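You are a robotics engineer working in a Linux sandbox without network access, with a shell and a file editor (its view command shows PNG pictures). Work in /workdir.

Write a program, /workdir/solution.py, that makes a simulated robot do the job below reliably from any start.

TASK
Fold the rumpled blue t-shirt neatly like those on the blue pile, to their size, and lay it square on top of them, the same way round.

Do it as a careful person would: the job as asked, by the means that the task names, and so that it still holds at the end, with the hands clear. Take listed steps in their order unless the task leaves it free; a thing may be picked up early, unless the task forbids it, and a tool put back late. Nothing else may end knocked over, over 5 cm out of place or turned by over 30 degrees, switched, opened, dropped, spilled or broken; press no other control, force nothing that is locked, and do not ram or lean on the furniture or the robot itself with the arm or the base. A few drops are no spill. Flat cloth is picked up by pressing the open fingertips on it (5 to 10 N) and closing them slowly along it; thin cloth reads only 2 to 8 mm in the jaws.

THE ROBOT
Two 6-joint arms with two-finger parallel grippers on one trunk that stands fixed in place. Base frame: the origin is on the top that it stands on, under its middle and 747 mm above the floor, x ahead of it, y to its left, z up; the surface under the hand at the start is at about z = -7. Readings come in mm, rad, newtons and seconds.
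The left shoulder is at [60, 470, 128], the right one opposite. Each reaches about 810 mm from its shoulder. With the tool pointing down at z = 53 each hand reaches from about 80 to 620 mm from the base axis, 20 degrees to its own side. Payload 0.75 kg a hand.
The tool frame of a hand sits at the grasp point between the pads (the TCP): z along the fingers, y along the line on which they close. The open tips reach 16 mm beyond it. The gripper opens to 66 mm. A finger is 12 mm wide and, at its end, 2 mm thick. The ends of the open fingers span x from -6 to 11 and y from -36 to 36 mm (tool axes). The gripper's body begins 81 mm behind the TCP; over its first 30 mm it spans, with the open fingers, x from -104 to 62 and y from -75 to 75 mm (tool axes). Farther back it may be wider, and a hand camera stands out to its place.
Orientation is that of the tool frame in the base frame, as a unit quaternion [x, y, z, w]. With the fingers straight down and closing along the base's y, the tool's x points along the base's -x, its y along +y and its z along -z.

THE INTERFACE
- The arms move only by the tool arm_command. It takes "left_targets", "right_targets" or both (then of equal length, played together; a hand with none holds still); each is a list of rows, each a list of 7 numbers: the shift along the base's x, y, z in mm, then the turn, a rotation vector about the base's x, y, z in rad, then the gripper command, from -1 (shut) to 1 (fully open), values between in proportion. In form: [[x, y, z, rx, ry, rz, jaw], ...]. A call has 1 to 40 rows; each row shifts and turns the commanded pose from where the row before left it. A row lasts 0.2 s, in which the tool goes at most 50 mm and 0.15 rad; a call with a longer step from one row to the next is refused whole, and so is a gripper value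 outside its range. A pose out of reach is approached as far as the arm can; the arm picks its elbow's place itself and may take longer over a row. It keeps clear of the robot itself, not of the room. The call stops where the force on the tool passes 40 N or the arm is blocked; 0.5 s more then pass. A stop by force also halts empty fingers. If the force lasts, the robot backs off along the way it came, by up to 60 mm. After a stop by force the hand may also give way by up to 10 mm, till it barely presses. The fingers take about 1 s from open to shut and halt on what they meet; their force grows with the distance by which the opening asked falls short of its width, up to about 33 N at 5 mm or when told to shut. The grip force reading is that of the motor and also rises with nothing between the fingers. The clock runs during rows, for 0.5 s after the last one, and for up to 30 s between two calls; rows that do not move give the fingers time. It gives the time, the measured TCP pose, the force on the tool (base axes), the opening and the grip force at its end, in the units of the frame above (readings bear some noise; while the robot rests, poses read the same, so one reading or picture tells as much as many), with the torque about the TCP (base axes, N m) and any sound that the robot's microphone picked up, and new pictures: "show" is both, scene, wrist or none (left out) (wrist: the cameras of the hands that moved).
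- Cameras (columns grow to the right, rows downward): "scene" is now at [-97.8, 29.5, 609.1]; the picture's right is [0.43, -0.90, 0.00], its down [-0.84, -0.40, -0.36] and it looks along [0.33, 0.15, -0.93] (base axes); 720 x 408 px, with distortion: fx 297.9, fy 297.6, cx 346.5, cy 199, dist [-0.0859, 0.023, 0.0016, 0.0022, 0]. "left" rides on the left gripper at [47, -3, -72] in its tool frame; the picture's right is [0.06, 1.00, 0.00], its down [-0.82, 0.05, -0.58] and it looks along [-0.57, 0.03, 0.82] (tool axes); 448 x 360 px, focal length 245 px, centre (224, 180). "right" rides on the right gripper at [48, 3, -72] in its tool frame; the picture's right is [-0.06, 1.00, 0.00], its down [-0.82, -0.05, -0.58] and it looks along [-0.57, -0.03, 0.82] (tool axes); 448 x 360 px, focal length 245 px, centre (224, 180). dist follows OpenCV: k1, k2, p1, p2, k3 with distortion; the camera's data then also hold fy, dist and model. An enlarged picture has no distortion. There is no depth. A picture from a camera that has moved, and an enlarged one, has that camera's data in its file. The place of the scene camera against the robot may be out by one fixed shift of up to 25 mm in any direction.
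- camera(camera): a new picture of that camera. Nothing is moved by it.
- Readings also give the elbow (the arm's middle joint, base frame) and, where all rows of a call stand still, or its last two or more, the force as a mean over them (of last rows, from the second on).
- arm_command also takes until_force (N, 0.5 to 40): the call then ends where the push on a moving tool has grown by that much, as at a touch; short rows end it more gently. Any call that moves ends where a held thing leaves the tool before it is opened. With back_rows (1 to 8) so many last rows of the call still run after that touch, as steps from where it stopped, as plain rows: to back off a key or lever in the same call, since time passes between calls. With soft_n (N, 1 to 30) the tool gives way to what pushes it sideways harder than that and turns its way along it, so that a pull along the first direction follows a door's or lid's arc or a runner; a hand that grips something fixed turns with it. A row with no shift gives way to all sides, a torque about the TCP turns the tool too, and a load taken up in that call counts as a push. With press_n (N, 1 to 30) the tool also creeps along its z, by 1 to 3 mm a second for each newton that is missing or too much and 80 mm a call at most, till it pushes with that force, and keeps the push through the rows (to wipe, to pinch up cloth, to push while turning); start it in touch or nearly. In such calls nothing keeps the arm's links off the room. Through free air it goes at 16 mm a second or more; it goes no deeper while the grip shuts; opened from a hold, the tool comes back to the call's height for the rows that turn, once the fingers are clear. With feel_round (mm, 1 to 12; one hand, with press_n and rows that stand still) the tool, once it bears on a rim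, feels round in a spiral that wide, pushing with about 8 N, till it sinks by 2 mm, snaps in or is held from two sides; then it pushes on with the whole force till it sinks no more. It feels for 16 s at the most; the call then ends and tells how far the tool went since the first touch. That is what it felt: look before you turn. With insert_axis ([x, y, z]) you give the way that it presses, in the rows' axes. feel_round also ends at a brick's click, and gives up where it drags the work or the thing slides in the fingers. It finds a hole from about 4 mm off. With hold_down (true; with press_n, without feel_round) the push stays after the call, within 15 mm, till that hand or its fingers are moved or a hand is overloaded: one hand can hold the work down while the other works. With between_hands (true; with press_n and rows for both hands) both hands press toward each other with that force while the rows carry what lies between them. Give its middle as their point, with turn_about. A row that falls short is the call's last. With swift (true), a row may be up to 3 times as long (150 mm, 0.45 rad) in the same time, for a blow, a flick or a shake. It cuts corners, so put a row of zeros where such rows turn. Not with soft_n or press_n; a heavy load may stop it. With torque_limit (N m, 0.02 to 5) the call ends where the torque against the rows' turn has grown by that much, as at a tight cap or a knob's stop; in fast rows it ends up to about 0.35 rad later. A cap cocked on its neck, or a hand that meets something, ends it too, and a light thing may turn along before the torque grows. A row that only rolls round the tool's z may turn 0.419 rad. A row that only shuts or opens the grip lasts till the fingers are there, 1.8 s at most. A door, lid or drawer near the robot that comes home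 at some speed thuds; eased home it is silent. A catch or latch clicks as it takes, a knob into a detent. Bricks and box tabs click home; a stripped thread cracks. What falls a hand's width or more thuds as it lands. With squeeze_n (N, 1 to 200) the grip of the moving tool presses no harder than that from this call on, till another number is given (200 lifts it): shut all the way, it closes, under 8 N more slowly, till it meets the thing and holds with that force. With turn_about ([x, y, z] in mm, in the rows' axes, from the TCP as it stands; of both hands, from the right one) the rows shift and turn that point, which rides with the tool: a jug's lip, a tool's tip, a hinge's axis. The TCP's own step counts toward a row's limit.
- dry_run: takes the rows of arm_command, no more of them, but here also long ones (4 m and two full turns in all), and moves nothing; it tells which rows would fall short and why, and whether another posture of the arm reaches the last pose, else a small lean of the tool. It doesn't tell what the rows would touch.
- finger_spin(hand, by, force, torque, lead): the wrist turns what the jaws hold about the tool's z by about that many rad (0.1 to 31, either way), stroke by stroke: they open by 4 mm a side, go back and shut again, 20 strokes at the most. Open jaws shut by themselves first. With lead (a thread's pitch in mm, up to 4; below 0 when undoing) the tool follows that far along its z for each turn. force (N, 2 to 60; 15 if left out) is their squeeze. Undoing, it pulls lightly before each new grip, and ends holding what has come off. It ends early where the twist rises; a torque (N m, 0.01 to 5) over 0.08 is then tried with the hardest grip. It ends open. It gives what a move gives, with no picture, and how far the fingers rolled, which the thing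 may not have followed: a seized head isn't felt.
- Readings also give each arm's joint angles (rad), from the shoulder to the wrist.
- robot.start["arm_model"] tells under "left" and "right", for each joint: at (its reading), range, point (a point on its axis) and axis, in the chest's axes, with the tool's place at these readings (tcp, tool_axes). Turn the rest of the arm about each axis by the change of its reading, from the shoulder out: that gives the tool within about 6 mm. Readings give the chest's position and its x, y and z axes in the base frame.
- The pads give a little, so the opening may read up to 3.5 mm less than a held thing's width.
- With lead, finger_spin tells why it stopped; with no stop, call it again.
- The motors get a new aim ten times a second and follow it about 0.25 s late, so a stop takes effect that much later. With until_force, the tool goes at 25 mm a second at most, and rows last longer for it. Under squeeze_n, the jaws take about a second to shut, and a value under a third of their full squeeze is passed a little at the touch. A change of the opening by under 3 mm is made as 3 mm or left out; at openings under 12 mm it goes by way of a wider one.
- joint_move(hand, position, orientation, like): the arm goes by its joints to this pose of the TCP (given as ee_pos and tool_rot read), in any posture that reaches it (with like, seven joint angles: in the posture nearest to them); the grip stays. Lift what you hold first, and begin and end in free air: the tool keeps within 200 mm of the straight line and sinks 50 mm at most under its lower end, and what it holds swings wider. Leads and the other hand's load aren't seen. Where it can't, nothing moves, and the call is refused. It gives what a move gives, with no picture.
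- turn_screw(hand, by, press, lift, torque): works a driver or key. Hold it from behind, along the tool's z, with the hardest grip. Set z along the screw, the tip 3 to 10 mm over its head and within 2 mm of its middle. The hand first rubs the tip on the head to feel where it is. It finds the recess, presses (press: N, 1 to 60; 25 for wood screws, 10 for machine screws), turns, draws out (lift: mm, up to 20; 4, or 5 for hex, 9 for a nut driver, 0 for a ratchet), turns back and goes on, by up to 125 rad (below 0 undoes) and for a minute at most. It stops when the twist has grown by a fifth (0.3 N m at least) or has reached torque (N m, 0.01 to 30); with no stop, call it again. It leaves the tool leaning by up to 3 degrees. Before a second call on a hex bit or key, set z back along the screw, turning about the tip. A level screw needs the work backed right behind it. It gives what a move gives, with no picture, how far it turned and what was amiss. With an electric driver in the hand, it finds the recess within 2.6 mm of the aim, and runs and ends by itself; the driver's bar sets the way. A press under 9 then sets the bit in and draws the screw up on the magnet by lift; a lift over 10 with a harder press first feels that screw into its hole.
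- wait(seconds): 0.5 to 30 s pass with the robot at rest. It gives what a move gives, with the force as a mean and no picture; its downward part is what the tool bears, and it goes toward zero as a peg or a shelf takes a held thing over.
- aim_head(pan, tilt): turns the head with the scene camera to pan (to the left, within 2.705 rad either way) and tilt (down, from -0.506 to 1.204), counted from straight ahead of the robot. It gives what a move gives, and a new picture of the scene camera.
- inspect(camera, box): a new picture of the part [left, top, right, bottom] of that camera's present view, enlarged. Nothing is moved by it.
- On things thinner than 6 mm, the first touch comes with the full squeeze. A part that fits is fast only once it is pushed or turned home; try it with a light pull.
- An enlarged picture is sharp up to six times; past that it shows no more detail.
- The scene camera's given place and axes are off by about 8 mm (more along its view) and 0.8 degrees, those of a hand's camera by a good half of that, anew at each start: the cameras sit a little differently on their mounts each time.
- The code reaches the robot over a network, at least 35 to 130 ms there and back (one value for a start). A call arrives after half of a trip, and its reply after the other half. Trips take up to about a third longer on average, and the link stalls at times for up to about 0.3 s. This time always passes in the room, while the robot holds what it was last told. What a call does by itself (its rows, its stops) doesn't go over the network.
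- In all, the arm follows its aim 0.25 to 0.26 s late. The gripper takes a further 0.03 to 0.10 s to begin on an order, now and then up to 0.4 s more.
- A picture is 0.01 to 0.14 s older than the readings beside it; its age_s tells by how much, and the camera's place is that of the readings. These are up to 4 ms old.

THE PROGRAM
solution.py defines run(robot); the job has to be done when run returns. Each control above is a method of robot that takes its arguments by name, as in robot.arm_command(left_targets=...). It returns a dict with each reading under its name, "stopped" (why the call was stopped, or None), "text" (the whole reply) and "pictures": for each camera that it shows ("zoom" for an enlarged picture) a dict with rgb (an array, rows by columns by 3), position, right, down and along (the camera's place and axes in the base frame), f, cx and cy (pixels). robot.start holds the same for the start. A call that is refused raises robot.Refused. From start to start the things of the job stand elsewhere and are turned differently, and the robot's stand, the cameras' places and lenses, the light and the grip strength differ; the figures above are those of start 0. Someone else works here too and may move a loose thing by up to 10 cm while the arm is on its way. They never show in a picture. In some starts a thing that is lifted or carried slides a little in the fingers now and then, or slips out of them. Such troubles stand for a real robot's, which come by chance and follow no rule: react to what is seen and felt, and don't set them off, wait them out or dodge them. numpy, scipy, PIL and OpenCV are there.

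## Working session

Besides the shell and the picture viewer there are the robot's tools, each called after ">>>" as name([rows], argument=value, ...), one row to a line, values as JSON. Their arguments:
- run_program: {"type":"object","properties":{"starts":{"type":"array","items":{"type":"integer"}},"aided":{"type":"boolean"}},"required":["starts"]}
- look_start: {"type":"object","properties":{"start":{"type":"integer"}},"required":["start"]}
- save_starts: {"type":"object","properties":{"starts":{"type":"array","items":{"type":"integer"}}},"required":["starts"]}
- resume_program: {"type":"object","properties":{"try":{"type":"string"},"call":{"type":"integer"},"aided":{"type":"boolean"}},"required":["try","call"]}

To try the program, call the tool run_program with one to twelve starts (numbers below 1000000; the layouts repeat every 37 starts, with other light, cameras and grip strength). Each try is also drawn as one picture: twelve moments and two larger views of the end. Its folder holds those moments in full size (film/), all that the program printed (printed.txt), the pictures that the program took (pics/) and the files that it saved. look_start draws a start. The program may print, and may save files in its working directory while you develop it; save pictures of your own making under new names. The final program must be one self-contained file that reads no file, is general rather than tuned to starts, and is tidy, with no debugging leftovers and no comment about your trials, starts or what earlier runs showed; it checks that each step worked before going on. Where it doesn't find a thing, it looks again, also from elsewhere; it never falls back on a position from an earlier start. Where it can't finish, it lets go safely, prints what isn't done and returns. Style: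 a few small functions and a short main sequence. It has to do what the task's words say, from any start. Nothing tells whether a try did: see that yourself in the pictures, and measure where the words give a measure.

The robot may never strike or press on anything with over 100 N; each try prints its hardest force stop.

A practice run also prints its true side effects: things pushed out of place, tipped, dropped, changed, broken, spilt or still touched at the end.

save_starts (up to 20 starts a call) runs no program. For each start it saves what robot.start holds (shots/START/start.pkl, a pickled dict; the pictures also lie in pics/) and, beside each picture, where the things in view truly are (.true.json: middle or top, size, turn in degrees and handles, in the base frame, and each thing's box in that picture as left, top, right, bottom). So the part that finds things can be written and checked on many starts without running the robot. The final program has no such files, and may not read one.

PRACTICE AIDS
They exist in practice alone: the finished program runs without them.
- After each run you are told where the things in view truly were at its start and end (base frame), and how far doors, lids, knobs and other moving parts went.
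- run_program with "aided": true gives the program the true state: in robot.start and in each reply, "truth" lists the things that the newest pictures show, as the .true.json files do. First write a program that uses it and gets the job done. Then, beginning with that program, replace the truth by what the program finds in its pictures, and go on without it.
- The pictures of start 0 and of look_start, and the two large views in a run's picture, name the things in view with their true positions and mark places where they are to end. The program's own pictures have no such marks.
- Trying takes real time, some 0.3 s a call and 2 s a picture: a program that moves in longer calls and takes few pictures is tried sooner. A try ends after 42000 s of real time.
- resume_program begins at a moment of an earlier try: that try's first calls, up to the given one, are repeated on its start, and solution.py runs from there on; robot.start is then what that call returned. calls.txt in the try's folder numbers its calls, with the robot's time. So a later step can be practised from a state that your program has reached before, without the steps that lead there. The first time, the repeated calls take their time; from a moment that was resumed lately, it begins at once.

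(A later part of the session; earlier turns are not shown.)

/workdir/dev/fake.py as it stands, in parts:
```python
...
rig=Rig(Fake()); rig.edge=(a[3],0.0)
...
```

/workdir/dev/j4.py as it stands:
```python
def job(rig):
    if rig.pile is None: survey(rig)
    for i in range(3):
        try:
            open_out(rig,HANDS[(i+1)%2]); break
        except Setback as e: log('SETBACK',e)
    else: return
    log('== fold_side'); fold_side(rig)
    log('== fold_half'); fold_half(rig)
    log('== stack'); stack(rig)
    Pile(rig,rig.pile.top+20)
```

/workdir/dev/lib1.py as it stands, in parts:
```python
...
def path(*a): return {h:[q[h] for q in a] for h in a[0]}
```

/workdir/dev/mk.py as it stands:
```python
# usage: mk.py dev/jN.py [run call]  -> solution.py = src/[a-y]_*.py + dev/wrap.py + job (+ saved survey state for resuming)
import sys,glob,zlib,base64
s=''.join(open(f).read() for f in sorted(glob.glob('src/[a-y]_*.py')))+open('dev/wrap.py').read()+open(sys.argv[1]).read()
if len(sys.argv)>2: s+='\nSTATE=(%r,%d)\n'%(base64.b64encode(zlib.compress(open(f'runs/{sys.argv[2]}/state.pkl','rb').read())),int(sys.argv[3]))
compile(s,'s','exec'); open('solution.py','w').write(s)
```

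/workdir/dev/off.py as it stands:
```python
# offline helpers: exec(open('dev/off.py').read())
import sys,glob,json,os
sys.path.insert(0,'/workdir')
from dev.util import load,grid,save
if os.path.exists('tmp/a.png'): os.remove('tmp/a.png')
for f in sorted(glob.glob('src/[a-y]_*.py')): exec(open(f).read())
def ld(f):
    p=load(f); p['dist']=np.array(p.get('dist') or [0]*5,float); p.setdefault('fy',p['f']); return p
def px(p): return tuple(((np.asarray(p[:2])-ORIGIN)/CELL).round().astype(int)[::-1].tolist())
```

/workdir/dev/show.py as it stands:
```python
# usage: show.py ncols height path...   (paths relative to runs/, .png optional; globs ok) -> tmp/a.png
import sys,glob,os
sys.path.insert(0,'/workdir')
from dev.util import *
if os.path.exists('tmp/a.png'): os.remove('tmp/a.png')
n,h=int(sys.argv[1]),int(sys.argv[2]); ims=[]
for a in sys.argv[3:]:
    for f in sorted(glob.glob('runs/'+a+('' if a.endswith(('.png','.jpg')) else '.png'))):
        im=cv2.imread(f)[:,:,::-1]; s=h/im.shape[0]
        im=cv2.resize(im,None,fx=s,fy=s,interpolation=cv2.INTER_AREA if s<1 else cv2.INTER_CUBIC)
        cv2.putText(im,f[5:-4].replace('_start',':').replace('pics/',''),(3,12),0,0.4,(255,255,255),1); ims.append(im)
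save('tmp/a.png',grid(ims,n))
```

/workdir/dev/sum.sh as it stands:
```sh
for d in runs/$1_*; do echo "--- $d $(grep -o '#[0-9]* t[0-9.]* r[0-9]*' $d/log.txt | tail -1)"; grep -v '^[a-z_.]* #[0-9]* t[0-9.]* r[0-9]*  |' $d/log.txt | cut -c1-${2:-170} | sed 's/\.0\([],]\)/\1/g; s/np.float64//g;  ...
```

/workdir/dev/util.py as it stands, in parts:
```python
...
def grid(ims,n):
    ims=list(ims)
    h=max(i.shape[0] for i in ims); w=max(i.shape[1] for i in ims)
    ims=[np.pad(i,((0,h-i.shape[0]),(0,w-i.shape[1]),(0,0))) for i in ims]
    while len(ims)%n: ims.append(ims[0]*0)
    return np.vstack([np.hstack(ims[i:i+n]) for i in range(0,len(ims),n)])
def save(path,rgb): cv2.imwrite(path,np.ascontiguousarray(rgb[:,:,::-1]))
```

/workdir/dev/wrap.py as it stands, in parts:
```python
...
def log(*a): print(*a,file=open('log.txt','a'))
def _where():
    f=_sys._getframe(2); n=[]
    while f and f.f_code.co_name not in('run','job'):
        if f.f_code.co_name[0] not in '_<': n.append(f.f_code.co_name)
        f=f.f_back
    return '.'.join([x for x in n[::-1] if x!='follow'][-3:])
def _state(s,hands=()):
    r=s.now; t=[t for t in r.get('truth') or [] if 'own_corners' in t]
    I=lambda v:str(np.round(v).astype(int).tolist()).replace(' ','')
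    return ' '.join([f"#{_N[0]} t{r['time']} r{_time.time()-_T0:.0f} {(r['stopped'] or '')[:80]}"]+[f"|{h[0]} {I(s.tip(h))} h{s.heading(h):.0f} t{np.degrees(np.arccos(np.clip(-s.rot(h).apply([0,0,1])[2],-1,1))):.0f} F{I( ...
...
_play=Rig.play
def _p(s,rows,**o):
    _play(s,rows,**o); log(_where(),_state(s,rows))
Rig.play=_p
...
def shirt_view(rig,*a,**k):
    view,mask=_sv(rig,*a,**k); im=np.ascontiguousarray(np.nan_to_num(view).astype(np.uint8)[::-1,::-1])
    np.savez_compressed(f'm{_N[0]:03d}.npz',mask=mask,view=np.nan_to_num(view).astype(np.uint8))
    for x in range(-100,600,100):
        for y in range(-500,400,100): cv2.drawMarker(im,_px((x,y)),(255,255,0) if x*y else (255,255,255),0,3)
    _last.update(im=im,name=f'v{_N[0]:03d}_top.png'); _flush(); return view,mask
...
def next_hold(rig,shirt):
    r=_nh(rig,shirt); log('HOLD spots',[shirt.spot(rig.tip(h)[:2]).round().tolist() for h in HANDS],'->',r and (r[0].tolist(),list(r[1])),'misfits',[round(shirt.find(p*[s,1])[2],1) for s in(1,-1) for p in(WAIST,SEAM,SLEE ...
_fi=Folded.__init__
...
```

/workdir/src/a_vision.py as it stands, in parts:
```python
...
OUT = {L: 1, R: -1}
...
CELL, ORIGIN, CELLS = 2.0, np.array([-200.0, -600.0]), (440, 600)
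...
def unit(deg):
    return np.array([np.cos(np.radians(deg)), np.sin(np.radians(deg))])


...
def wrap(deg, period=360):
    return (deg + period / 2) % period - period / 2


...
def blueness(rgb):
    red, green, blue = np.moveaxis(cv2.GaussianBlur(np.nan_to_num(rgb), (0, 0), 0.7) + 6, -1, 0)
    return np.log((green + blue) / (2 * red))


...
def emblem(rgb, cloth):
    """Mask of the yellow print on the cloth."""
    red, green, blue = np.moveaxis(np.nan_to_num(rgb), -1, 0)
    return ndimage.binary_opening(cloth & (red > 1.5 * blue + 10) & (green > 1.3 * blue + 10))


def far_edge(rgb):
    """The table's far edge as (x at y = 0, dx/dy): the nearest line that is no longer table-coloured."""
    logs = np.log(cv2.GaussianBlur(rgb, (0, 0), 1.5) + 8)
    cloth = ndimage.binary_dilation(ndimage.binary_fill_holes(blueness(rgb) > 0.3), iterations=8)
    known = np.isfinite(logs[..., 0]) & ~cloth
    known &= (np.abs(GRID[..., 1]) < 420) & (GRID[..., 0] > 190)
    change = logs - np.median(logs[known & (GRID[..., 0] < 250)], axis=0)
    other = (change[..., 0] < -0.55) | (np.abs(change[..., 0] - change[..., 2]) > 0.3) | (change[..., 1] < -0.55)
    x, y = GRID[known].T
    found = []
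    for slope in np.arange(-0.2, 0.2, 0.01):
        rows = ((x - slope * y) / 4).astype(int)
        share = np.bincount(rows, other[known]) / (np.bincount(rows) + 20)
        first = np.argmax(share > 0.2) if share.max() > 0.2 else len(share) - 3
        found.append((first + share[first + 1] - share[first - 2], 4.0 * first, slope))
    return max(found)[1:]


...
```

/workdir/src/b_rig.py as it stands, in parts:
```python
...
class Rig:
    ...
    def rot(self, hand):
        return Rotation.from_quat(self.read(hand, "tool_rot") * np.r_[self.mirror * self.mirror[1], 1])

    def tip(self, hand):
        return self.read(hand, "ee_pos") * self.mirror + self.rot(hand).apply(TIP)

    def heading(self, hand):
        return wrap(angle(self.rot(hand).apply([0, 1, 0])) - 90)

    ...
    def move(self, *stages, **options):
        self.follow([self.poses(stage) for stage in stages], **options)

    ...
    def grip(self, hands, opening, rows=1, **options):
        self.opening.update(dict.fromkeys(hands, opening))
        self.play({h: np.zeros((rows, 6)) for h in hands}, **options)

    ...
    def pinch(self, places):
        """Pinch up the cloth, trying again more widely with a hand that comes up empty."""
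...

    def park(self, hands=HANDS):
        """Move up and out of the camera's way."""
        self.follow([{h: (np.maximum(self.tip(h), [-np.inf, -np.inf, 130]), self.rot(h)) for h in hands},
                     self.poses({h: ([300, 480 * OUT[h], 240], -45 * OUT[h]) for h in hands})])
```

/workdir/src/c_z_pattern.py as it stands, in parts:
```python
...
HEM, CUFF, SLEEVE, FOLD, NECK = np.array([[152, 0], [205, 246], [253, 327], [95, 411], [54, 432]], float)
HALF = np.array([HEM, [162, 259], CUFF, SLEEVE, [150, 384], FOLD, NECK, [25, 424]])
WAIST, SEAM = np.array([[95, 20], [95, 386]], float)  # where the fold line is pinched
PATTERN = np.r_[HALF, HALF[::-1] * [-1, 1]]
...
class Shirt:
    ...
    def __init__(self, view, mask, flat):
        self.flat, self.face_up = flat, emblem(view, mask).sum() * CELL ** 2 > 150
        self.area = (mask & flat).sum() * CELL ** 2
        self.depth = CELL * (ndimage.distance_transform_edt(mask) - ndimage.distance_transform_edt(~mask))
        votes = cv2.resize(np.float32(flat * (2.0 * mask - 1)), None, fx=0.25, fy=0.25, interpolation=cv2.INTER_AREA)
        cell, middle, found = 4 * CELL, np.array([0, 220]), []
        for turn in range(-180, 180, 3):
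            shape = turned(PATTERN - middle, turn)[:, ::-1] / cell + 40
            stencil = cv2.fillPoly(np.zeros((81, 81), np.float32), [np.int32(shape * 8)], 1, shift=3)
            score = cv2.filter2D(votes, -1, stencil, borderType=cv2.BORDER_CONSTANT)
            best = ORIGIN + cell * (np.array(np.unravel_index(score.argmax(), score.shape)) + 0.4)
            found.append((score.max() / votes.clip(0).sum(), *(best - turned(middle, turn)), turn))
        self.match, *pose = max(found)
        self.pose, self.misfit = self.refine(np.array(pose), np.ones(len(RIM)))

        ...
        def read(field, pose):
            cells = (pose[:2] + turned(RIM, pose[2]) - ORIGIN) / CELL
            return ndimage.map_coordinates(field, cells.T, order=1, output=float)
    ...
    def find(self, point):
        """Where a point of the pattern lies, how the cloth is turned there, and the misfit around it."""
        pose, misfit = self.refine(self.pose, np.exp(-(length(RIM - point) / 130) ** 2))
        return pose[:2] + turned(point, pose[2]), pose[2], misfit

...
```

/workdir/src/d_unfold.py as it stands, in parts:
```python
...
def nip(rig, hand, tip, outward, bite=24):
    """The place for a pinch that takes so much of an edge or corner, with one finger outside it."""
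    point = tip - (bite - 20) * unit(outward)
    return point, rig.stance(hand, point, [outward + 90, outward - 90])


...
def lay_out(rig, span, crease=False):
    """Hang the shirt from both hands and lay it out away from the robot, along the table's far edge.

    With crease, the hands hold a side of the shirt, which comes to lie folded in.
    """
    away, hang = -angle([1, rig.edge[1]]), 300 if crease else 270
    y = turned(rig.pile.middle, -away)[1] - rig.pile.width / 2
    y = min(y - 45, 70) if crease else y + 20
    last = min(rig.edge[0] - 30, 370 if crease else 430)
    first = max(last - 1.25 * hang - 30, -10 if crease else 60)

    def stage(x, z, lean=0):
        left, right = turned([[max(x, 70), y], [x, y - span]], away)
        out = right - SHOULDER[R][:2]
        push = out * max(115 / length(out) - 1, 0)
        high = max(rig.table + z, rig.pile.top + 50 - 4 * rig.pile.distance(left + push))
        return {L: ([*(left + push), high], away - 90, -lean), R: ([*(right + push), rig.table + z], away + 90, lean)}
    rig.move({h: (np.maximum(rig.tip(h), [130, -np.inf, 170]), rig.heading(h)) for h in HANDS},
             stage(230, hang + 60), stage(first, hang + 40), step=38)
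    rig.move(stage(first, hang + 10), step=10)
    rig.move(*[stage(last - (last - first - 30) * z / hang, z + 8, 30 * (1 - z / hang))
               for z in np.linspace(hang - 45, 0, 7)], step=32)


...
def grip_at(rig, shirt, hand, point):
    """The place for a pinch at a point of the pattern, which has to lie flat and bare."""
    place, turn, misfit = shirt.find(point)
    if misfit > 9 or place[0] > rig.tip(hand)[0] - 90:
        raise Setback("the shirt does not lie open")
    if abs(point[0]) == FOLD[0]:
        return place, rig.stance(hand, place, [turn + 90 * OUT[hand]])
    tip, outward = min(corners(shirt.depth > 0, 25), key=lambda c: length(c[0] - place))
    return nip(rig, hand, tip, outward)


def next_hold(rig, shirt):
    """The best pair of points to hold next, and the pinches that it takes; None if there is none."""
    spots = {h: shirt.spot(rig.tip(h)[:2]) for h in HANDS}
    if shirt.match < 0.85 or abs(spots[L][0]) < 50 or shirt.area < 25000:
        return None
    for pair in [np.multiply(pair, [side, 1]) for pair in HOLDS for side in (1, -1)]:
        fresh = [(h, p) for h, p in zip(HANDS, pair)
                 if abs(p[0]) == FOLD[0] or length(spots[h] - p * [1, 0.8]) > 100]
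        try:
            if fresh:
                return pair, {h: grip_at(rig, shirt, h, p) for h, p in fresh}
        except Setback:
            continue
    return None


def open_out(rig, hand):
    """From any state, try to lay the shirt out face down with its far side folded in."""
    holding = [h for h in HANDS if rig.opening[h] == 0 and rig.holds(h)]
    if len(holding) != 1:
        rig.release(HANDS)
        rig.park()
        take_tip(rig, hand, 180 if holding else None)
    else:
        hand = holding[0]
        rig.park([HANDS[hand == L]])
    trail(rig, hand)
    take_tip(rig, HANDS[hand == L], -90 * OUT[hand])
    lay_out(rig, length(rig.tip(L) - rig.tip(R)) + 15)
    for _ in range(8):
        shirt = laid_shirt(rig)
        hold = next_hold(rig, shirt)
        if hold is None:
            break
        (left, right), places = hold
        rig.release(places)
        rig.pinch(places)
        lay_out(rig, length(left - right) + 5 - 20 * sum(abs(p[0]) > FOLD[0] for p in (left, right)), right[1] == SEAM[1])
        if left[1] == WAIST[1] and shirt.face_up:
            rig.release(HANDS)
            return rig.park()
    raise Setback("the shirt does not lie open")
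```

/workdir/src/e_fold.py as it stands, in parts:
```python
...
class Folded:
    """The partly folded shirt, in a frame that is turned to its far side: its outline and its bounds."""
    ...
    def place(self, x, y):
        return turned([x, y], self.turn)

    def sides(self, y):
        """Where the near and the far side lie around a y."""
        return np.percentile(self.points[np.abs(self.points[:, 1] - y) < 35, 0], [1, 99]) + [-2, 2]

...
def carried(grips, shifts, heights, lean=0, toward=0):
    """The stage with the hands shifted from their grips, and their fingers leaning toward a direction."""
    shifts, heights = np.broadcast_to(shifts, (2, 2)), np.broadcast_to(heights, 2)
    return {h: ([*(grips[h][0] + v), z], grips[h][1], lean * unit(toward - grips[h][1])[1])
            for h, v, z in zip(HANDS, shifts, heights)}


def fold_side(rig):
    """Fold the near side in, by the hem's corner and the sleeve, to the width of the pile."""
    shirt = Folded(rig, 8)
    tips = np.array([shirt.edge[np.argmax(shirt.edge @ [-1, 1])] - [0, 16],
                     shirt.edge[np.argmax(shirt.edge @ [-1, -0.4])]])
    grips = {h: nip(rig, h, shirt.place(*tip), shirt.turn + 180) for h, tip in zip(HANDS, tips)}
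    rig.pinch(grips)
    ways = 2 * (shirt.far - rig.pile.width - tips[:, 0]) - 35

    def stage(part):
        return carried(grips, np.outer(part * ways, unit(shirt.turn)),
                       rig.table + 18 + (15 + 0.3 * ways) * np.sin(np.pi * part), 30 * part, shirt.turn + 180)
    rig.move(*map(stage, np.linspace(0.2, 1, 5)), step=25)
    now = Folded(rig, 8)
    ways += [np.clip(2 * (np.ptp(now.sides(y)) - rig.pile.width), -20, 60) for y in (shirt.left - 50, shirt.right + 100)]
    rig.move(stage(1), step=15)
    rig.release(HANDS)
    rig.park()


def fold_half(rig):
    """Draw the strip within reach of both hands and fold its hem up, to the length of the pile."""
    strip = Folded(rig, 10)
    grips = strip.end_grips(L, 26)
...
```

View /workdir/tmp/a.png

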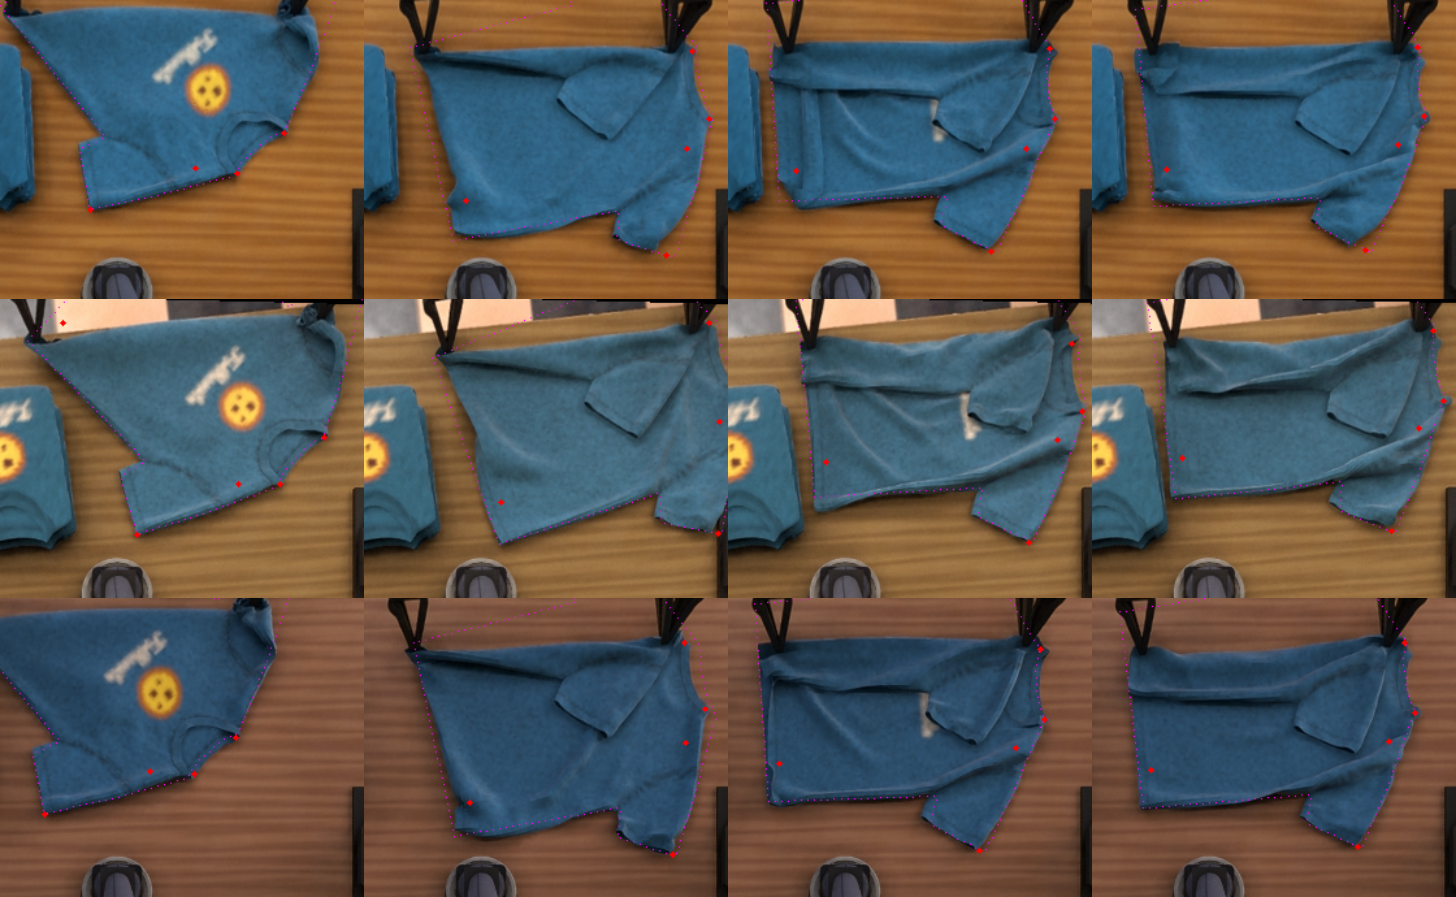

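```bash
cd /workdir && python3 - <<'EOF'
def sub(p,*pairs):
    s=open(p).read()
    for a,b in zip(pairs[::2],pairs[1::2]):
        assert a in s,(p,a); s=s.replace(a,b)
    open(p,'w').write(s)
open('dev/sub.py','w').write('''def sub(p,*pairs):
    s=open(p).read()
    for a,b in zip(pairs[::2],pairs[1::2]):
        assert a in s,(p,a); s=s.replace(a,b)
    open(p,'w').write(s)
def func(p,name,new):
    """replace a top-level def/class or a method"""
    import re
    s=open(p).read(); m=re.search(r'^( *)(def|class) '+name+r'\\b',s,re.M); ind=len(m.group(1))
    e=re.search(r'\\n\\n+(?= {0,%d}\\S)'%ind,s[m.end():]); end=m.end()+e.start() if e else len(s.rstrip('\\n'))
    open(p,'w').write(s[:m.start()]+new.strip('\\n')+s[end:])
''')
exec(open('dev/sub.py').read())
sub('src/c_z_pattern.py','''        self.flat, self.face_up = flat, emblem(view, mask).sum() * CELL ** 2 > 150
''','''        self.flat, self.face_up = flat, printed(view, mask).sum() * CELL ** 2 > 100
''',"[[95, 20], [95, 386]]","[[105, 20], [105, 382]]")
sub('src/a_vision.py','''def far_edge(rgb):''','''def printed(rgb, cloth):
    """Mask of the whole print on the cloth, with the white lettering."""
    inner, blue, red = ndimage.binary_erosion(cloth, iterations=3), blueness(rgb), rgb[..., 0]
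    return inner & (blue < 0.5 * np.median(blue[inner])) & (red > 1.5 * np.median(red[inner]))


def far_edge(rgb):''')
func('src/b_rig.py','release','''
    def release(self, hands):
        """Let go and back off along the fingers."""
        self.grip(hands, 26)
        self.move({h: (self.tip(h) + [0, 0, 50] - self.rot(h).apply([0, 0, 45]), self.heading(h)) for h in hands}, step=30)
''')
func('src/b_rig.py','park','''
    def park(self, hands=HANDS):
        """Move up and out of the camera's way."""
        self.move({h: (np.maximum(self.tip(h), [-np.inf, -np.inf, 150]), self.heading(h)) for h in hands},
                  {h: ([300, 480 * OUT[h], 240], -45 * OUT[h]) for h in hands})
''')
sub('src/d_unfold.py',"abs(point[0]) == FOLD[0]","abs(point[0]) < HEM[0]","abs(p[0]) == FOLD[0]","abs(p[0]) < HEM[0]","abs(p[0]) > FOLD[0]","abs(p[0]) >= HEM[0]",
'''    rig.move(*[stage(last - (last - first - 30) * z / hang, z + 8, 30 * (1 - z / hang))
''','''    rig.move(*[stage(max(last - 1.45 * z, first + 20), z + 8, 30 * (1 - z / hang))
''',"first = max(last - 1.25 * hang - 30, -10 if crease else 60)","first = -10 if crease else 50")
func('src/e_fold.py','fold_side','''
def fold_side(rig):
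    """Pull the near side flat by the hem's corner and the sleeve, and fold it in to the width of the pile."""
    shirt = Folded(rig, 8)
    tips = np.array([shirt.edge[np.argmax(shirt.edge @ [-1, 1])] - [0, 16],
                     shirt.edge[np.argmax(shirt.edge @ [-1, -0.4])]])
    grips = {h: nip(rig, h, shirt.place(*tip), shirt.turn + 180) for h, tip in zip(HANDS, tips)}
    rig.pinch(grips)
    pulls = np.minimum(shirt.far - FOLD[0] - [HEM[0], SLEEVE[0]] + 10 - tips[:, 0], 0)
    ways = 2 * (shirt.far - rig.pile.width - tips[:, 0] - pulls) - 45

    def stage(part):
        return carried(grips, np.outer(pulls + part * ways, unit(shirt.turn)),
                       rig.table + 18 + (15 + 0.3 * ways) * np.sin(np.pi * part), 30 * part, shirt.turn + 180)
    rig.move(stage(0), step=15)
    shirt_view(rig)  # DEV
    rig.move(*map(stage, np.linspace(0.2, 1, 5)), step=25)
    now = Folded(rig, 8)
    ways += [np.clip(2 * (np.ptp(now.sides(y)) - rig.pile.width), -20, 60) for y in (shirt.left - 50, shirt.right + 100)]
    rig.move(stage(1), step=15)
    rig.release(HANDS)
    rig.park()
''')
sub('dev/wrap.py',"    _play(s,rows,**o); log(_where(),_state(s,rows))","""    t0=s.now['time']; _play(s,rows,**o); log(_where(),_state(s,rows))
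    n=len(list(rows.values())[0])
    if s.now['time']-t0<.2*n+.2: log('SHORT',_N[0],n,s.now['text'][:300].replace('\\n',' '))
    t=[t for t in s.now.get('truth') or [] if 'yaw' in t and 'folded' in t['name'] and 'own_corners' not in t]
    if t:
        t=max(t,key=lambda t:t['centre'][2]); p=np.r_[t['centre'],t['yaw']]
        if p[2]>38 and abs(p-_top.setdefault(0,p)).max()>2: log('PILE MOVED',_N[0],_where(),p-_top[0]); _top[0]=p
_top={}""")
sub('dev/j4.py','range(3)','range(1)')
sub('src/d_unfold.py','for _ in range(8)','for _ in range(5)')
sub('dev/wrap.py',",'misfits',[round(shirt.find(p*[s,1])[2],1) for s in(1,-1) for p in(WAIST,SEAM,SLEEVE)]","")
EOF
python3 dev/fake.py -q && python3 dev/mk.py dev/j4.py
```

```text
Traceback (most recent call last):
  File "/workdir/dev/fake.py", line 4, in <module>
    a=[float(v) for v in sys.argv[1:5]] or [176,163,186,420]
       ~~~~~^^^
ValueError: could not convert string to float: '-q'
```

>>> run_program(starts=[38,40,45,58], aided=true)

```text
start 38: the program ran to its end; ended at 254 s after 124 calls; force stops 0; side effects: none; picture: runs/029_start38/film.png
truly, at the start (base frame, mm): rumpled blue t-shirt middle [289.0, -128.0, 25.0], its own corners (two of the hem, then the upper outer ends) [[274.0, -117.0, 1.0], [291.0, -182.0, 1.0], [302.0, -222.0, 5.0], [246.0, -39.0, 0.0]], the middle of its top edge [258.0, -239.0, 1.0], 24% lying open; folded blue t-shirt middle [255.0, 279.0, 52.0], turned 90.0 degrees; folded blue t-shirt middle [242.0, 280.0, 30.0], turned 92.0 degrees; folded blue t-shirt middle [251.0, 277.0, 10.0], turned 89.0 degrees
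truly, at the end (base frame, mm): rumpled blue t-shirt middle [273.0, -126.0, 6.0], its own corners (two of the hem, then the upper outer ends) [[346.0, 102.0, 7.0], [184.0, 86.0, 1.0], [117.0, -239.0, 3.0], [216.0, -226.0, 25.0]], the middle of its top edge [351.0, -314.0, 7.0], 62% lying open; folded blue t-shirt middle [254.0, 280.0, 52.0], turned 90.0 degrees; folded blue t-shirt middle [242.0, 281.0, 30.0], turned 92.0 degrees; folded blue t-shirt middle [250.0, 277.0, 10.0], turned 89.0 degrees

start 40: the program ran to its end; ended at 198 s after 92 calls; force stops 0; side effects: none; picture: runs/029_start40/film.png
truly, at the start (base frame, mm): rumpled blue t-shirt middle [228.0, -202.0, 24.0], its own corners (two of the hem, then the upper outer ends) [[209.0, -200.0, 0.0], [257.0, -247.0, 0.0], [288.0, -276.0, 4.0], [145.0, -148.0, 0.0]], the middle of its top edge [259.0, -313.0, 0.0], 24% lying open; folded blue t-shirt middle [240.0, 218.0, 51.0], turned 91.0 degrees; folded blue t-shirt middle [227.0, 218.0, 29.0], turned 92.0 degrees; folded blue t-shirt middle [235.0, 215.0, 9.0], turned 89.0 degrees
truly, at the end (base frame, mm): rumpled blue t-shirt middle [281.0, -124.0, 7.0], its own corners (two of the hem, then the upper outer ends) [[181.0, 43.0, 0.0], [351.0, 97.0, 24.0], [243.0, -210.0, 20.0], [178.0, -209.0, 0.0]], the middle of its top edge [305.0, -317.0, 0.0], 61% lying open; folded blue t-shirt middle [239.0, 218.0, 51.0], turned 91.0 degrees; folded blue t-shirt middle [226.0, 219.0, 29.0], turned 92.0 degrees; folded blue t-shirt middle [235.0, 216.0, 9.0], turned 89.0 degrees

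start 45: the program ran to its end; ended at 276 s after 128 calls; force stops 0; side effects: none; picture: runs/029_start45/film.png
truly, at the start (base frame, mm): rumpled blue t-shirt middle [295.0, -241.0, 19.0], its own corners (two of the hem, then the upper outer ends) [[276.0, -239.0, -5.0], [324.0, -285.0, -5.0], [355.0, -314.0, -1.0], [212.0, -188.0, -6.0]], the middle of its top edge [326.0, -351.0, -5.0], 24% lying open; folded blue t-shirt middle [176.0, 163.0, 45.0], turned 96.0 degrees
truly, at the end (base frame, mm): rumpled blue t-shirt middle [287.0, -160.0, 0.0], its own corners (two of the hem, then the upper outer ends) [[348.0, 72.0, 1.0], [179.0, 48.0, -5.0], [125.0, -290.0, -1.0], [250.0, -267.0, 10.0]], the middle of its top edge [366.0, -347.0, -4.0], 67% lying open; folded blue t-shirt middle [176.0, 163.0, 45.0], turned 96.0 degrees; folded blue t-shirt middle [163.0, 162.0, 24.0], turned 97.0 degrees; folded blue t-shirt middle [172.0, 160.0, 3.0], turned 95.0 degrees

start 58: the program ran to its end; ended at 242 s after 114 calls; force stops 0; side effects: none; picture: runs/029_start58/film.png
truly, at the start (base frame, mm): rumpled blue t-shirt middle [279.0, -72.0, 22.0], its own corners (two of the hem, then the upper outer ends) [[260.0, -68.0, -2.0], [304.0, -118.0, -2.0], [333.0, -150.0, 2.0], [200.0, -12.0, -3.0]], the middle of its top edge [301.0, -184.0, -2.0], 24% lying open; folded blue t-shirt middle [237.0, 298.0, 49.0], turned 93.0 degrees; folded blue t-shirt middle [224.0, 298.0, 27.0], turned 94.0 degrees; folded blue t-shirt middle [233.0, 295.0, 7.0], turned 91.0 degrees
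truly, at the end (base frame, mm): rumpled blue t-shirt middle [315.0, 27.0, 3.0], its own corners (two of the hem, then the upper outer ends) [[111.0, 188.0, 2.0], [116.0, -100.0, -2.0], [385.0, -166.0, -2.0], [425.0, 231.0, 18.0]], the middle of its top edge [432.0, -4.0, -2.0], 82% lying open; folded blue t-shirt middle [236.0, 294.0, 49.0], turned 91.0 degrees; folded blue t-shirt middle [226.0, 296.0, 27.0], turned 92.0 degrees; folded blue t-shirt middle [233.0, 296.0, 7.0], turned 91.0 degrees
```

```bash
cd /workdir; bash dev/sum.sh 029 260
```

```text
--- runs/029_start38 #124 t254.1 r1490
survey 1.0 [ 4.84e+02 -1.00e-02] pile [256. 279.] -180.0 186 220 59.3 table -4.0
shirt 0.97 [522. 99. 132.] 4.4 up 69528.0
HOLD spots [[151,-1],[-189,300]] -> ([[152,0],[95,368]],['right']) misfits [(1.6),(3.5),(2.8),(2.1),(4.2),(5.9)]
shirt 0.94 [ 219. 63. -162.] 7.7 down 87248.0
HOLD spots [[-144,24],[-37,379]] -> ([[95,20],[95,368]],['left','right']) misfits [(2.7),(5.3),(4.8),(3.2),(4.1),(8.1)]
shirt 0.94 [ 302. 89. -176.] 6.7 down 73812.0
HOLD spots [[-63,9],[-42,376]] -> ([[95,20],[95,368]],['left','right']) misfits [(3.5),(4.3),(3.5),(1.6),(3.2),(3.8)]
shirt 0.93 [ 301. 99. -174.] 7.8 down 70780.0
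HOLD spots [[-63,22],[-30,387]] -> ([[95,20],[95,368]],['left','right']) misfits [(2.5),(5.9),(8.2),(2.1),(2.9),(6.4)]
shirt 0.95 [ 285. 93. -170.] 7.3 down 71676.0
HOLD spots [[-76,22],[-19,386]] -> ([[95,20],[95,368]],['left','right']) misfits [(2.1),(4.2),(5.9),(1.3),(2.4),(4.3)]
shirt 0.94 [ 284. 97. -169.] 7.8 down 69400.0
HOLD spots [[-77,28],[-13,391]] -> ([[95,20],[95,368]],['left','right']) misfits [(2.3),(5.8),(8.4),(1.7),(2.6),(6.6)]
shirt 0.95 [ 289. 94. -170.] 7.8 down 69376.0
HOLD spots [[-73,23],[-16,385]] -> ([[95,20],[95,368]],['left','right']) misfits [(2.4),(4.9),(6.4),(3.0),(2.9),(6.3)]
shirt 0.94 [ 283. 99. -168.] 8.4 down 68888.0
HOLD spots [[-78,32],[-7,393]] -> ([[95,20],[95,368]],['left','right']) misfits [(2.3),(4.9),(7.0),(1.3),(6.8),(7.0)]
SETBACK the shirt does not lie open
SETBACK an arm did not get to its place
SETBACK an arm did not get to its place
--- runs/029_start40 #92 t197.5 r1217
survey 1.0 [ 4.68e+02 -2.00e-02] pile [241. 217.] -178.9 188 223 58.1 table -4.0
shirt 0.97 [528. 55. 133.] 4.5 up 66308.0
HOLD spots [[142,9],[-168,291]] -> ([[152,0],[95,368]],['right']) misfits [(1.3),(4.3),(2.8),(3.7),(4.7),(4.6)]
shirt 0.93 [ 251. 52. -167.] 7.2 down 77596.0
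HOLD spots [[-117,-9],[-45,355]] -> ([[95,20],[95,368]],['left','right']) misfits [(6.5),(5.0),(5.7),(3.1),(3.5),(12.5)]
shirt 0.96 [ 279. 100. -170.] 6.0 down 73348.0
HOLD spots [[-82,27],[-28,390]] -> ([[95,20],[95,368]],['left','right']) misfits [(5.7),(4.2),(4.0),(1.9),(2.7),(5.2)]
shirt 0.93 [ 268. 93. -167.] 8.6 down 72588.0
HOLD spots [[-92,28],[-15,388]] -> ([[95,20],[95,368]],['left','right']) misfits [(3.9),(6.3),(10.4),(1.7),(2.1),(7.3)]
shirt 0.95 [ 276. 92. -166.] 7.2 down 67680.0
HOLD spots [[-84,26],[-7,383]] -> ([[95,20],[95,368]],['left','right']) misfits [(6.6),(4.9),(6.7),(2.7),(2.7),(6.5)]
shirt 0.89 [526. -12. 118.] 13.1 down 60176.0
HOLD spots [[163,98],[-162,262]] -> None misfits [(12.1),(11.8),(9.3),(22.1),(6.9),(2.3)]
SETBACK the shirt does not lie open
SETBACK an arm did not get to its place
SETBACK an arm did not get to its place
--- runs/029_start45 #128 t276.0 r1656
survey 1.0 [ 4.2e+02 -1.1e-01] pile [176. 162.] -173.0 191 229 55.0 table -4.0
shirt 0.95 [490. 33. 138.] 4.7 up 63240.0
HOLD spots [[141,17],[-163,292]] -> ([[152,0],[95,368]],['right']) misfits [(2.8),(3.7),(2.8),(3.7),(3.5),(4.6)]
shirt 0.95 [ 217. 16. -158.] 7.7 down 87800.0
HOLD spots [[-147,28],[-46,376]] -> ([[95,20],[95,368]],['left','right']) misfits [(3.1),(5.4),(7.7),(3.9),(2.3),(4.3)]
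shirt 0.95 [ 296. 51. -172.] 6.3 down 76292.0
HOLD spots [[-68,14],[-51,375]] -> ([[95,20],[95,368]],['left','right']) misfits [(3.4),(4.2),(3.5),(1.2),(2.4),(1.7)]
shirt 0.94 [ 279. 56. -165.] 8.7 down 73164.0
HOLD spots [[-81,29],[-22,386]] -> ([[95,20],[95,368]],['left','right']) misfits [(2.4),(5.1),(7.8),(2.1),(2.7),(6.9)]
shirt 0.94 [ 266. 47. -163.] 7.2 down 75864.0
HOLD spots [[-96,30],[-26,382]] -> ([[95,20],[95,368]],['left','right']) misfits [(2.8),(3.8),(4.6),(1.9),(2.6),(4.0)]
shirt 0.94 [ 301. 57. -168.] 7.5 down 68228.0
HOLD spots [[-60,23],[-17,382]] -> ([[95,20],[95,368]],['left','right']) misfits [(4.0),(6.3),(4.7),(1.8),(4.3),(7.0)]
shirt 0.96 [ 282. 51. -168.] 5.8 down 75448.0
HOLD spots [[-80,18],[-44,379]] -> ([[95,20],[95,368]],['left','right']) misfits [(3.2),(4.5),(6.2),(1.5),(2.1),(2.4)]
shirt 0.93 [ 274. 58. -165.] 9.0 down 73128.0
HOLD spots [[-85,33],[-26,391]] -> ([[95,20],[95,368]],['left','right']) misfits [(2.4),(6.7),(8.5),(1.7),(2.7),(6.4)]
SETBACK the shirt does not lie open
SETBACK an arm did not get to its place
SETBACK an arm did not get to its place
--- runs/029_start58 #114 t241.8 r1412
survey 1.0 [ 4.8e+02 -5.0e-02] pile [238. 299.] -176.1 187 226 56.6 table -4.0
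shirt 0.97 [514. 134. 135.] 4.1 up 67804.0
HOLD spots [[145,-2],[-189,306]] -> ([[152,0],[95,368]],['right']) misfits [(1.6),(4.5),(2.8),(2.4),(4.0),(3.6)]
shirt 0.94 [ 231. 69. -163.] 7.3 down 84292.0
HOLD spots [[-133,12],[-38,373]] -> ([[95,20],[95,368]],['left','right']) misfits [(3.1),(4.5),(3.7),(2.3),(4.0),(6.0)]
shirt 0.96 [ 273. 102. -170.] 6.1 down 77808.0
HOLD spots [[-87,21],[-39,385]] -> ([[95,20],[95,368]],['left','right']) misfits [(3.6),(4.7),(4.1),(1.5),(4.0),(4.9)]
shirt 0.94 [ 269. 106. -167.] 8.1 down 73112.0
HOLD spots [[-87,28],[-26,390]] -> ([[95,20],[95,368]],['left','right']) misfits [(2.4),(5.8),(10.3),(1.4),(2.4),(4.6)]
shirt 0.96 [ 276. 100. -168.] 6.9 down 74136.0
HOLD spots [[-84,22],[-26,383]] -> ([[95,20],[95,368]],['left','right']) misfits [(2.8),(4.7),(6.1),(1.6),(3.3),(4.7)]
shirt 0.93 [ 256. -292. -20.] 10.7 down 71140.0
HOLD spots [[-30,401],[109,65]] -> None misfits [(3.3),(6.3),(7.6),(4.4),(6.0),(8.5)]
SETBACK the shirt does not lie open
shirt 0.95 [106. 40. -91.] 5.7 up 87944.0
HOLD spots [[-201,304],[193,329]] -> None misfits [(3.3),(5.1),(4.6),(2.5),(5.3),(3.9)]
SETBACK the shirt does not lie open
SETBACK an arm did not get to its place
```

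```bash
cd /workdir; sed -i "s/for v in sys.argv\[1:5\]\]/for v in sys.argv[1:5] if v!='-q']/" dev/fake.py; python3 dev/fake.py -q && python3 dev/mk.py dev/j4.py && grep -c "def printed" solution.py && tail -12 solution.py; grep -n -B3 "spots \[\[163" runs/029_start40/log.txt | cut -c1-250;  python3 dev/show.py 3 300 $(ls runs/029_start58/v*top.png | tail -1 | cut -c6-) $(ls runs/029_start58/v*top.png | tail -3 | head -1| cut -c6-)  $(ls runs/029_start40/v*top.png | tail -1 | cut -c6-)
```

```text
fold_side
fold_half
stack
1
        log('FAILED',_tb.format_exc()[-700:] if not isinstance(e,Setback) else e)
def job(rig):
    if rig.pile is None: survey(rig)
    for i in range(1):
        try:
            open_out(rig,HANDS[(i+1)%2]); break
        except Setback as e: log('SETBACK',e)
    else: return
    log('== fold_side'); fold_side(rig)
    log('== fold_half'); fold_half(rig)
    log('== stack'); stack(rig)
    Pile(rig,rig.pile.top+20)
86-open_out.lay_out.move #85 t186.7 r1155  |l [67,66,297] h-89 t2 F[1,-15,9] g2.9 |r [-7,-282,307] h91 t1 F[-1,6,6] g4.0  T[[116,30,105],[53,84,305],[-8,-233,168],[74,-233,53],[-14,-312,245]]
87-open_out.lay_out.move #86 t192.0 r1198  |l [362,86,15] h-88 t31 F[-13,10,-1] g2.9 |r [370,-279,9] h90 t31 F[-11,-3,2] g4.0  T[[181,43,0],[358,107,24],[243,-210,21],[177,-209,0],[308,-316,0]]
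88-shirt 0.89 [526. -12. 118.] 13.1 down 60176.0
89:HOLD spots [[163.0, 98.0], [-162.0, 262.0]] -> None misfits [np.float64(12.1), np.float64(11.8), np.float64(9.3), np.float64(22.1), np.float64(6.9), np.float64(2.3)]
```

View /workdir/tmp/a.png

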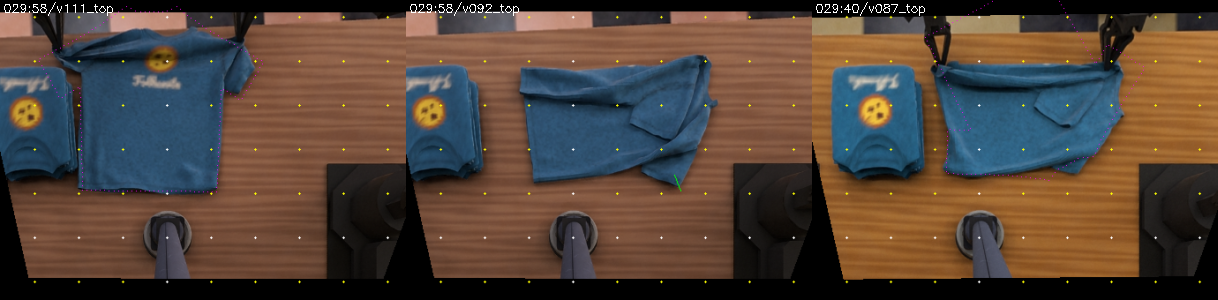

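>>> run_program(starts=[38,40,45,58], aided=true)

```text
start 38: the program ran to its end; ended at 222 s after 110 calls; force stops 0; side effects: none; picture: runs/030_start38/film.png
truly, at the start (base frame, mm): rumpled blue t-shirt middle [289.0, -128.0, 25.0], its own corners (two of the hem, then the upper outer ends) [[274.0, -117.0, 1.0], [291.0, -182.0, 1.0], [302.0, -222.0, 5.0], [246.0, -39.0, 0.0]], the middle of its top edge [258.0, -239.0, 1.0], 24% lying open; folded blue t-shirt middle [255.0, 279.0, 52.0], turned 90.0 degrees; folded blue t-shirt middle [242.0, 280.0, 30.0], turned 92.0 degrees; folded blue t-shirt middle [251.0, 277.0, 10.0], turned 89.0 degrees
truly, at the end (base frame, mm): rumpled blue t-shirt middle [247.0, 270.0, 74.0], its own corners (two of the hem, then the upper outer ends) [[232.0, 220.0, 65.0], [212.0, 365.0, 70.0], [147.0, 270.0, 63.0], [194.0, 270.0, 67.0]], the middle of its top edge [123.0, 253.0, 31.0], 33% lying open; folded blue t-shirt middle [254.0, 280.0, 52.0], turned 90.0 degrees; folded blue t-shirt middle [241.0, 281.0, 30.0], turned 92.0 degrees; folded blue t-shirt middle [250.0, 278.0, 10.0], turned 89.0 degrees

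start 40: the program ran to its end; ended at 227 s after 109 calls; force stops 0; side effects: none; picture: runs/030_start40/film.png
truly, at the start (base frame, mm): rumpled blue t-shirt middle [228.0, -202.0, 24.0], its own corners (two of the hem, then the upper outer ends) [[209.0, -200.0, 0.0], [257.0, -247.0, 0.0], [288.0, -276.0, 4.0], [145.0, -148.0, 0.0]], the middle of its top edge [259.0, -313.0, 0.0], 24% lying open; folded blue t-shirt middle [240.0, 218.0, 51.0], turned 91.0 degrees; folded blue t-shirt middle [227.0, 218.0, 29.0], turned 92.0 degrees; folded blue t-shirt middle [235.0, 215.0, 9.0], turned 89.0 degrees
truly, at the end (base frame, mm): rumpled blue t-shirt middle [237.0, 216.0, 73.0], its own corners (two of the hem, then the upper outer ends) [[244.0, 124.0, 47.0], [233.0, 273.0, 74.0], [166.0, 197.0, 67.0], [147.0, 183.0, 62.0]], the middle of its top edge [111.0, 257.0, 17.0], 33% lying open; folded blue t-shirt middle [243.0, 222.0, 51.0], turned 88.0 degrees; folded blue t-shirt middle [227.0, 220.0, 29.0], turned 92.0 degrees; folded blue t-shirt middle [235.0, 216.0, 9.0], turned 89.0 degrees

start 45: the program ran to its end; ended at 52 s after 30 calls; force stops 0; side effects: shop shirt is still touched; picture: runs/030_start45/film.png
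truly, at the start (base frame, mm): rumpled blue t-shirt middle [295.0, -241.0, 19.0], its own corners (two of the hem, then the upper outer ends) [[276.0, -239.0, -5.0], [324.0, -285.0, -5.0], [355.0, -314.0, -1.0], [212.0, -188.0, -6.0]], the middle of its top edge [326.0, -351.0, -5.0], 24% lying open; folded blue t-shirt middle [176.0, 163.0, 45.0], turned 96.0 degrees
truly, at the end (base frame, mm): rumpled blue t-shirt middle [252.0, -154.0, 208.0], its own corners (two of the hem, then the upper outer ends) [[290.0, -121.0, 120.0], [229.0, 73.0, 320.0], [248.0, -38.0, 16.0], [260.0, -326.0, 317.0]], the middle of its top edge [255.0, -284.0, 102.0], 18% lying open; folded blue t-shirt middle [176.0, 163.0, 45.0], turned 96.0 degrees; folded blue t-shirt middle [163.0, 162.0, 24.0], turned 97.0 degrees; folded blue t-shirt middle [172.0, 160.0, 3.0], turned 95.0 degrees

start 58: the program ran to its end; ended at 217 s after 109 calls; force stops 0; side effects: shop shirt is still touched; picture: runs/030_start58/film.png
truly, at the start (base frame, mm): rumpled blue t-shirt middle [279.0, -72.0, 22.0], its own corners (two of the hem, then the upper outer ends) [[260.0, -68.0, -2.0], [304.0, -118.0, -2.0], [333.0, -150.0, 2.0], [200.0, -12.0, -3.0]], the middle of its top edge [301.0, -184.0, -2.0], 24% lying open; folded blue t-shirt middle [237.0, 298.0, 49.0], turned 93.0 degrees; folded blue t-shirt middle [224.0, 298.0, 27.0], turned 94.0 degrees; folded blue t-shirt middle [233.0, 295.0, 7.0], turned 91.0 degrees
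truly, at the end (base frame, mm): rumpled blue t-shirt middle [254.0, 295.0, 73.0], its own corners (two of the hem, then the upper outer ends) [[125.0, 215.0, 64.0], [111.0, 357.0, 58.0], [262.0, 249.0, 72.0], [241.0, 318.0, 64.0]], the middle of its top edge [170.0, 275.0, 77.0], 29% lying open; folded blue t-shirt middle [237.0, 298.0, 49.0], turned 93.0 degrees; folded blue t-shirt middle [224.0, 298.0, 27.0], turned 94.0 degrees; folded blue t-shirt middle [233.0, 295.0, 7.0], turned 91.0 degrees
```

```bash
cd /workdir; bash dev/sum.sh 030 260
```

```text
--- runs/030_start38 #109 t221.5 r1235
survey 1.0 [ 4.84e+02 -1.00e-02] pile [255. 279.] -180.0 186 222 58.9 table -4.0
shirt 0.99 [531. 94. 130.] 2.2 up 74976.0
HOLD spots [[161,5],[-190,297]] -> ([[152,0],[105,382]],['right'])
shirt 0.95 [ 229. 52. -171.] 5.2 down 93928.0
HOLD spots [[-138,-10],[-82,369]] -> ([[105,20],[105,382]],['left','right'])
shirt 0.96 [ 298. 96. -180.] 4.6 up 79360.0
HOLD spots [[-66,14],[-67,392]] -> ([[105,20],[105,382]],['left','right'])
== fold_side
FOLDED turn -0.5 near,far,right,left [ 96. 390. -334. 96.] size 294 430
FOLDED turn -2.5 near,far,right,left [ 197. 373. -324. 84.] size 176 408
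== fold_half
FOLDED turn -1.5 near,far,right,left [ 197. 371. -328. 100.] size 174 428
FOLDED turn -5.5 near,far,right,left [ 186. 352. -138. 209.] size 166 348
FOLDED turn -1.5 near,far,right,left [ 183. 370. -121. 87.] size 187 209
== stack
FOLDED turn 0.0 near,far,right,left [ 184. 370. -156. 84.] size 186 240
--- runs/030_start40 #108 t226.6 r1323
survey 1.0 [ 4.68e+02 -2.00e-02] pile [241. 217.] -179.0 188 223 58.3 table -4.0
shirt 0.98 [547. 65. 131.] 2.8 up 67716.0
HOLD spots [[147,38],[-173,303]] -> ([[152,0],[105,382]],['right'])
shirt 0.91 [ 244. 73. -168.] 9.9 down 81940.0
HOLD spots [[-120,14],[-51,384]] -> ([[105,20],[105,382]],['left','right'])
shirt 0.95 [ 281. 96. -174.] 5.3 up 78344.0
HOLD spots [[-80,20],[-48,397]] -> ([[105,20],[105,382]],['left','right'])
== fold_side
FOLDED turn 1.0 near,far,right,left [ 93. 383. -350. 79.] size 291 430
FOLDED turn -1.5 near,far,right,left [ 194. 368. -338. 81.] size 174 419
== fold_half
FOLDED turn 0.0 near,far,right,left [ 186. 364. -346. 80.] size 178 426
FOLDED turn -13.0 near,far,right,left [ 177. 332. -110. 179.] size 155 289
FOLDED turn -5.0 near,far,right,left [179. 358. -52. 119.] size 179 170
== stack
FOLDED turn 8.0 near,far,right,left [ 167. 364. -197. 62.] size 197 259
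PILE MOVED 99 pinch.press.move [ 3. 3. 0. -3.]
--- runs/030_start45 #30 t52.3 r235
survey 1.0 [ 4.2e+02 -1.1e-01] pile [176. 162.] -172.9 192 230 54.9 table -4.0
SHORT 30 20 time: 52.3 left_ee_pos: [226.8,69.9,336.8] left_tool_rot: [0.651,0.759,-0.011,-0.016] left_force: [3.2,-9.3,2.2] left_wrist_torque: [-0.31,-0.09,0.04] left_finger_gap: 2.4 left_grasp_force: 24.8 left_joint angles: [1.159,0.468,0,0.511
SETBACK an arm did not get to its place
--- runs/030_start58 #108 t216.5 r1285
survey 1.0 [ 4.8e+02 -5.0e-02] pile [238. 299.] -176.1 186 227 56.7 table -4.0
shirt 0.97 [539. 146. 132.] 2.8 up 68164.0
HOLD spots [[154,32],[-194,320]] -> ([[152,0],[105,382]],['right'])
shirt 0.93 [ 252. 69. -171.] 7.9 down 84100.0
HOLD spots [[-110,-8],[-69,368]] -> ([[105,20],[105,382]],['left','right'])
shirt 0.97 [ 298. 118. -178.] 4.8 up 78920.0
HOLD spots [[-62,25],[-64,403]] -> ([[105,20],[105,382]],['left','right'])
== fold_side
FOLDED turn 2.0 near,far,right,left [ 83. 382. -347. 82.] size 298 429
FOLDED turn 1.5 near,far,right,left [ 190. 363. -338. 80.] size 173 418
== fold_half
FOLDED turn 2.5 near,far,right,left [ 185. 360. -340. 82.] size 175 422
FOLDED turn 28.5 near,far,right,left [ 97. 339. -289. 41.] size 242 330
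FOLDED turn -13.0 near,far,right,left [ 183. 363. -176. 65.] size 180 241
== stack
FOLDED turn -0.5 near,far,right,left [ 173. 362. -266. -30.] size 189 236
FAILED the pile is not in sight
```

```bash
cd /workdir && cat > dev/tops.py <<'EOF'
# usage: tops.py ncols scale run:slice ...  e.g. 030_start38:-8:   (cropped top views) -> tmp/a.png
import sys,glob,os
sys.path.insert(0,'/workdir')
from dev.util import *
if os.path.exists('tmp/a.png'): os.remove('tmp/a.png')
ims=[]; s=float(sys.argv[2])
for a in sys.argv[3:]:
    r,*sl=a.split(':')
    for d in sorted(glob.glob('runs/'+r)):
      for f in sorted(glob.glob(d+'/v*top.png'))[slice(*[int(x) if x else None for x in sl or ['']])]:
        im=np.ascontiguousarray(cv2.imread(f)[20:280,70:390,::-1]); im=cv2.resize(im,None,fx=s,fy=s,interpolation=cv2.INTER_AREA if s<1 else cv2.INTER_CUBIC)
        cv2.putText(im,f[5:-8].replace('_start',':'),(3,12),0,0.4,(255,255,255),1); ims.append(im)
save('tmp/a.png',grid(ims,int(sys.argv[1])))
EOF
python3 dev/tops.py 7 0.7 030_start38:-7: 030_start40:-7: 030_start58:-7:
```

```text
(no output)
```

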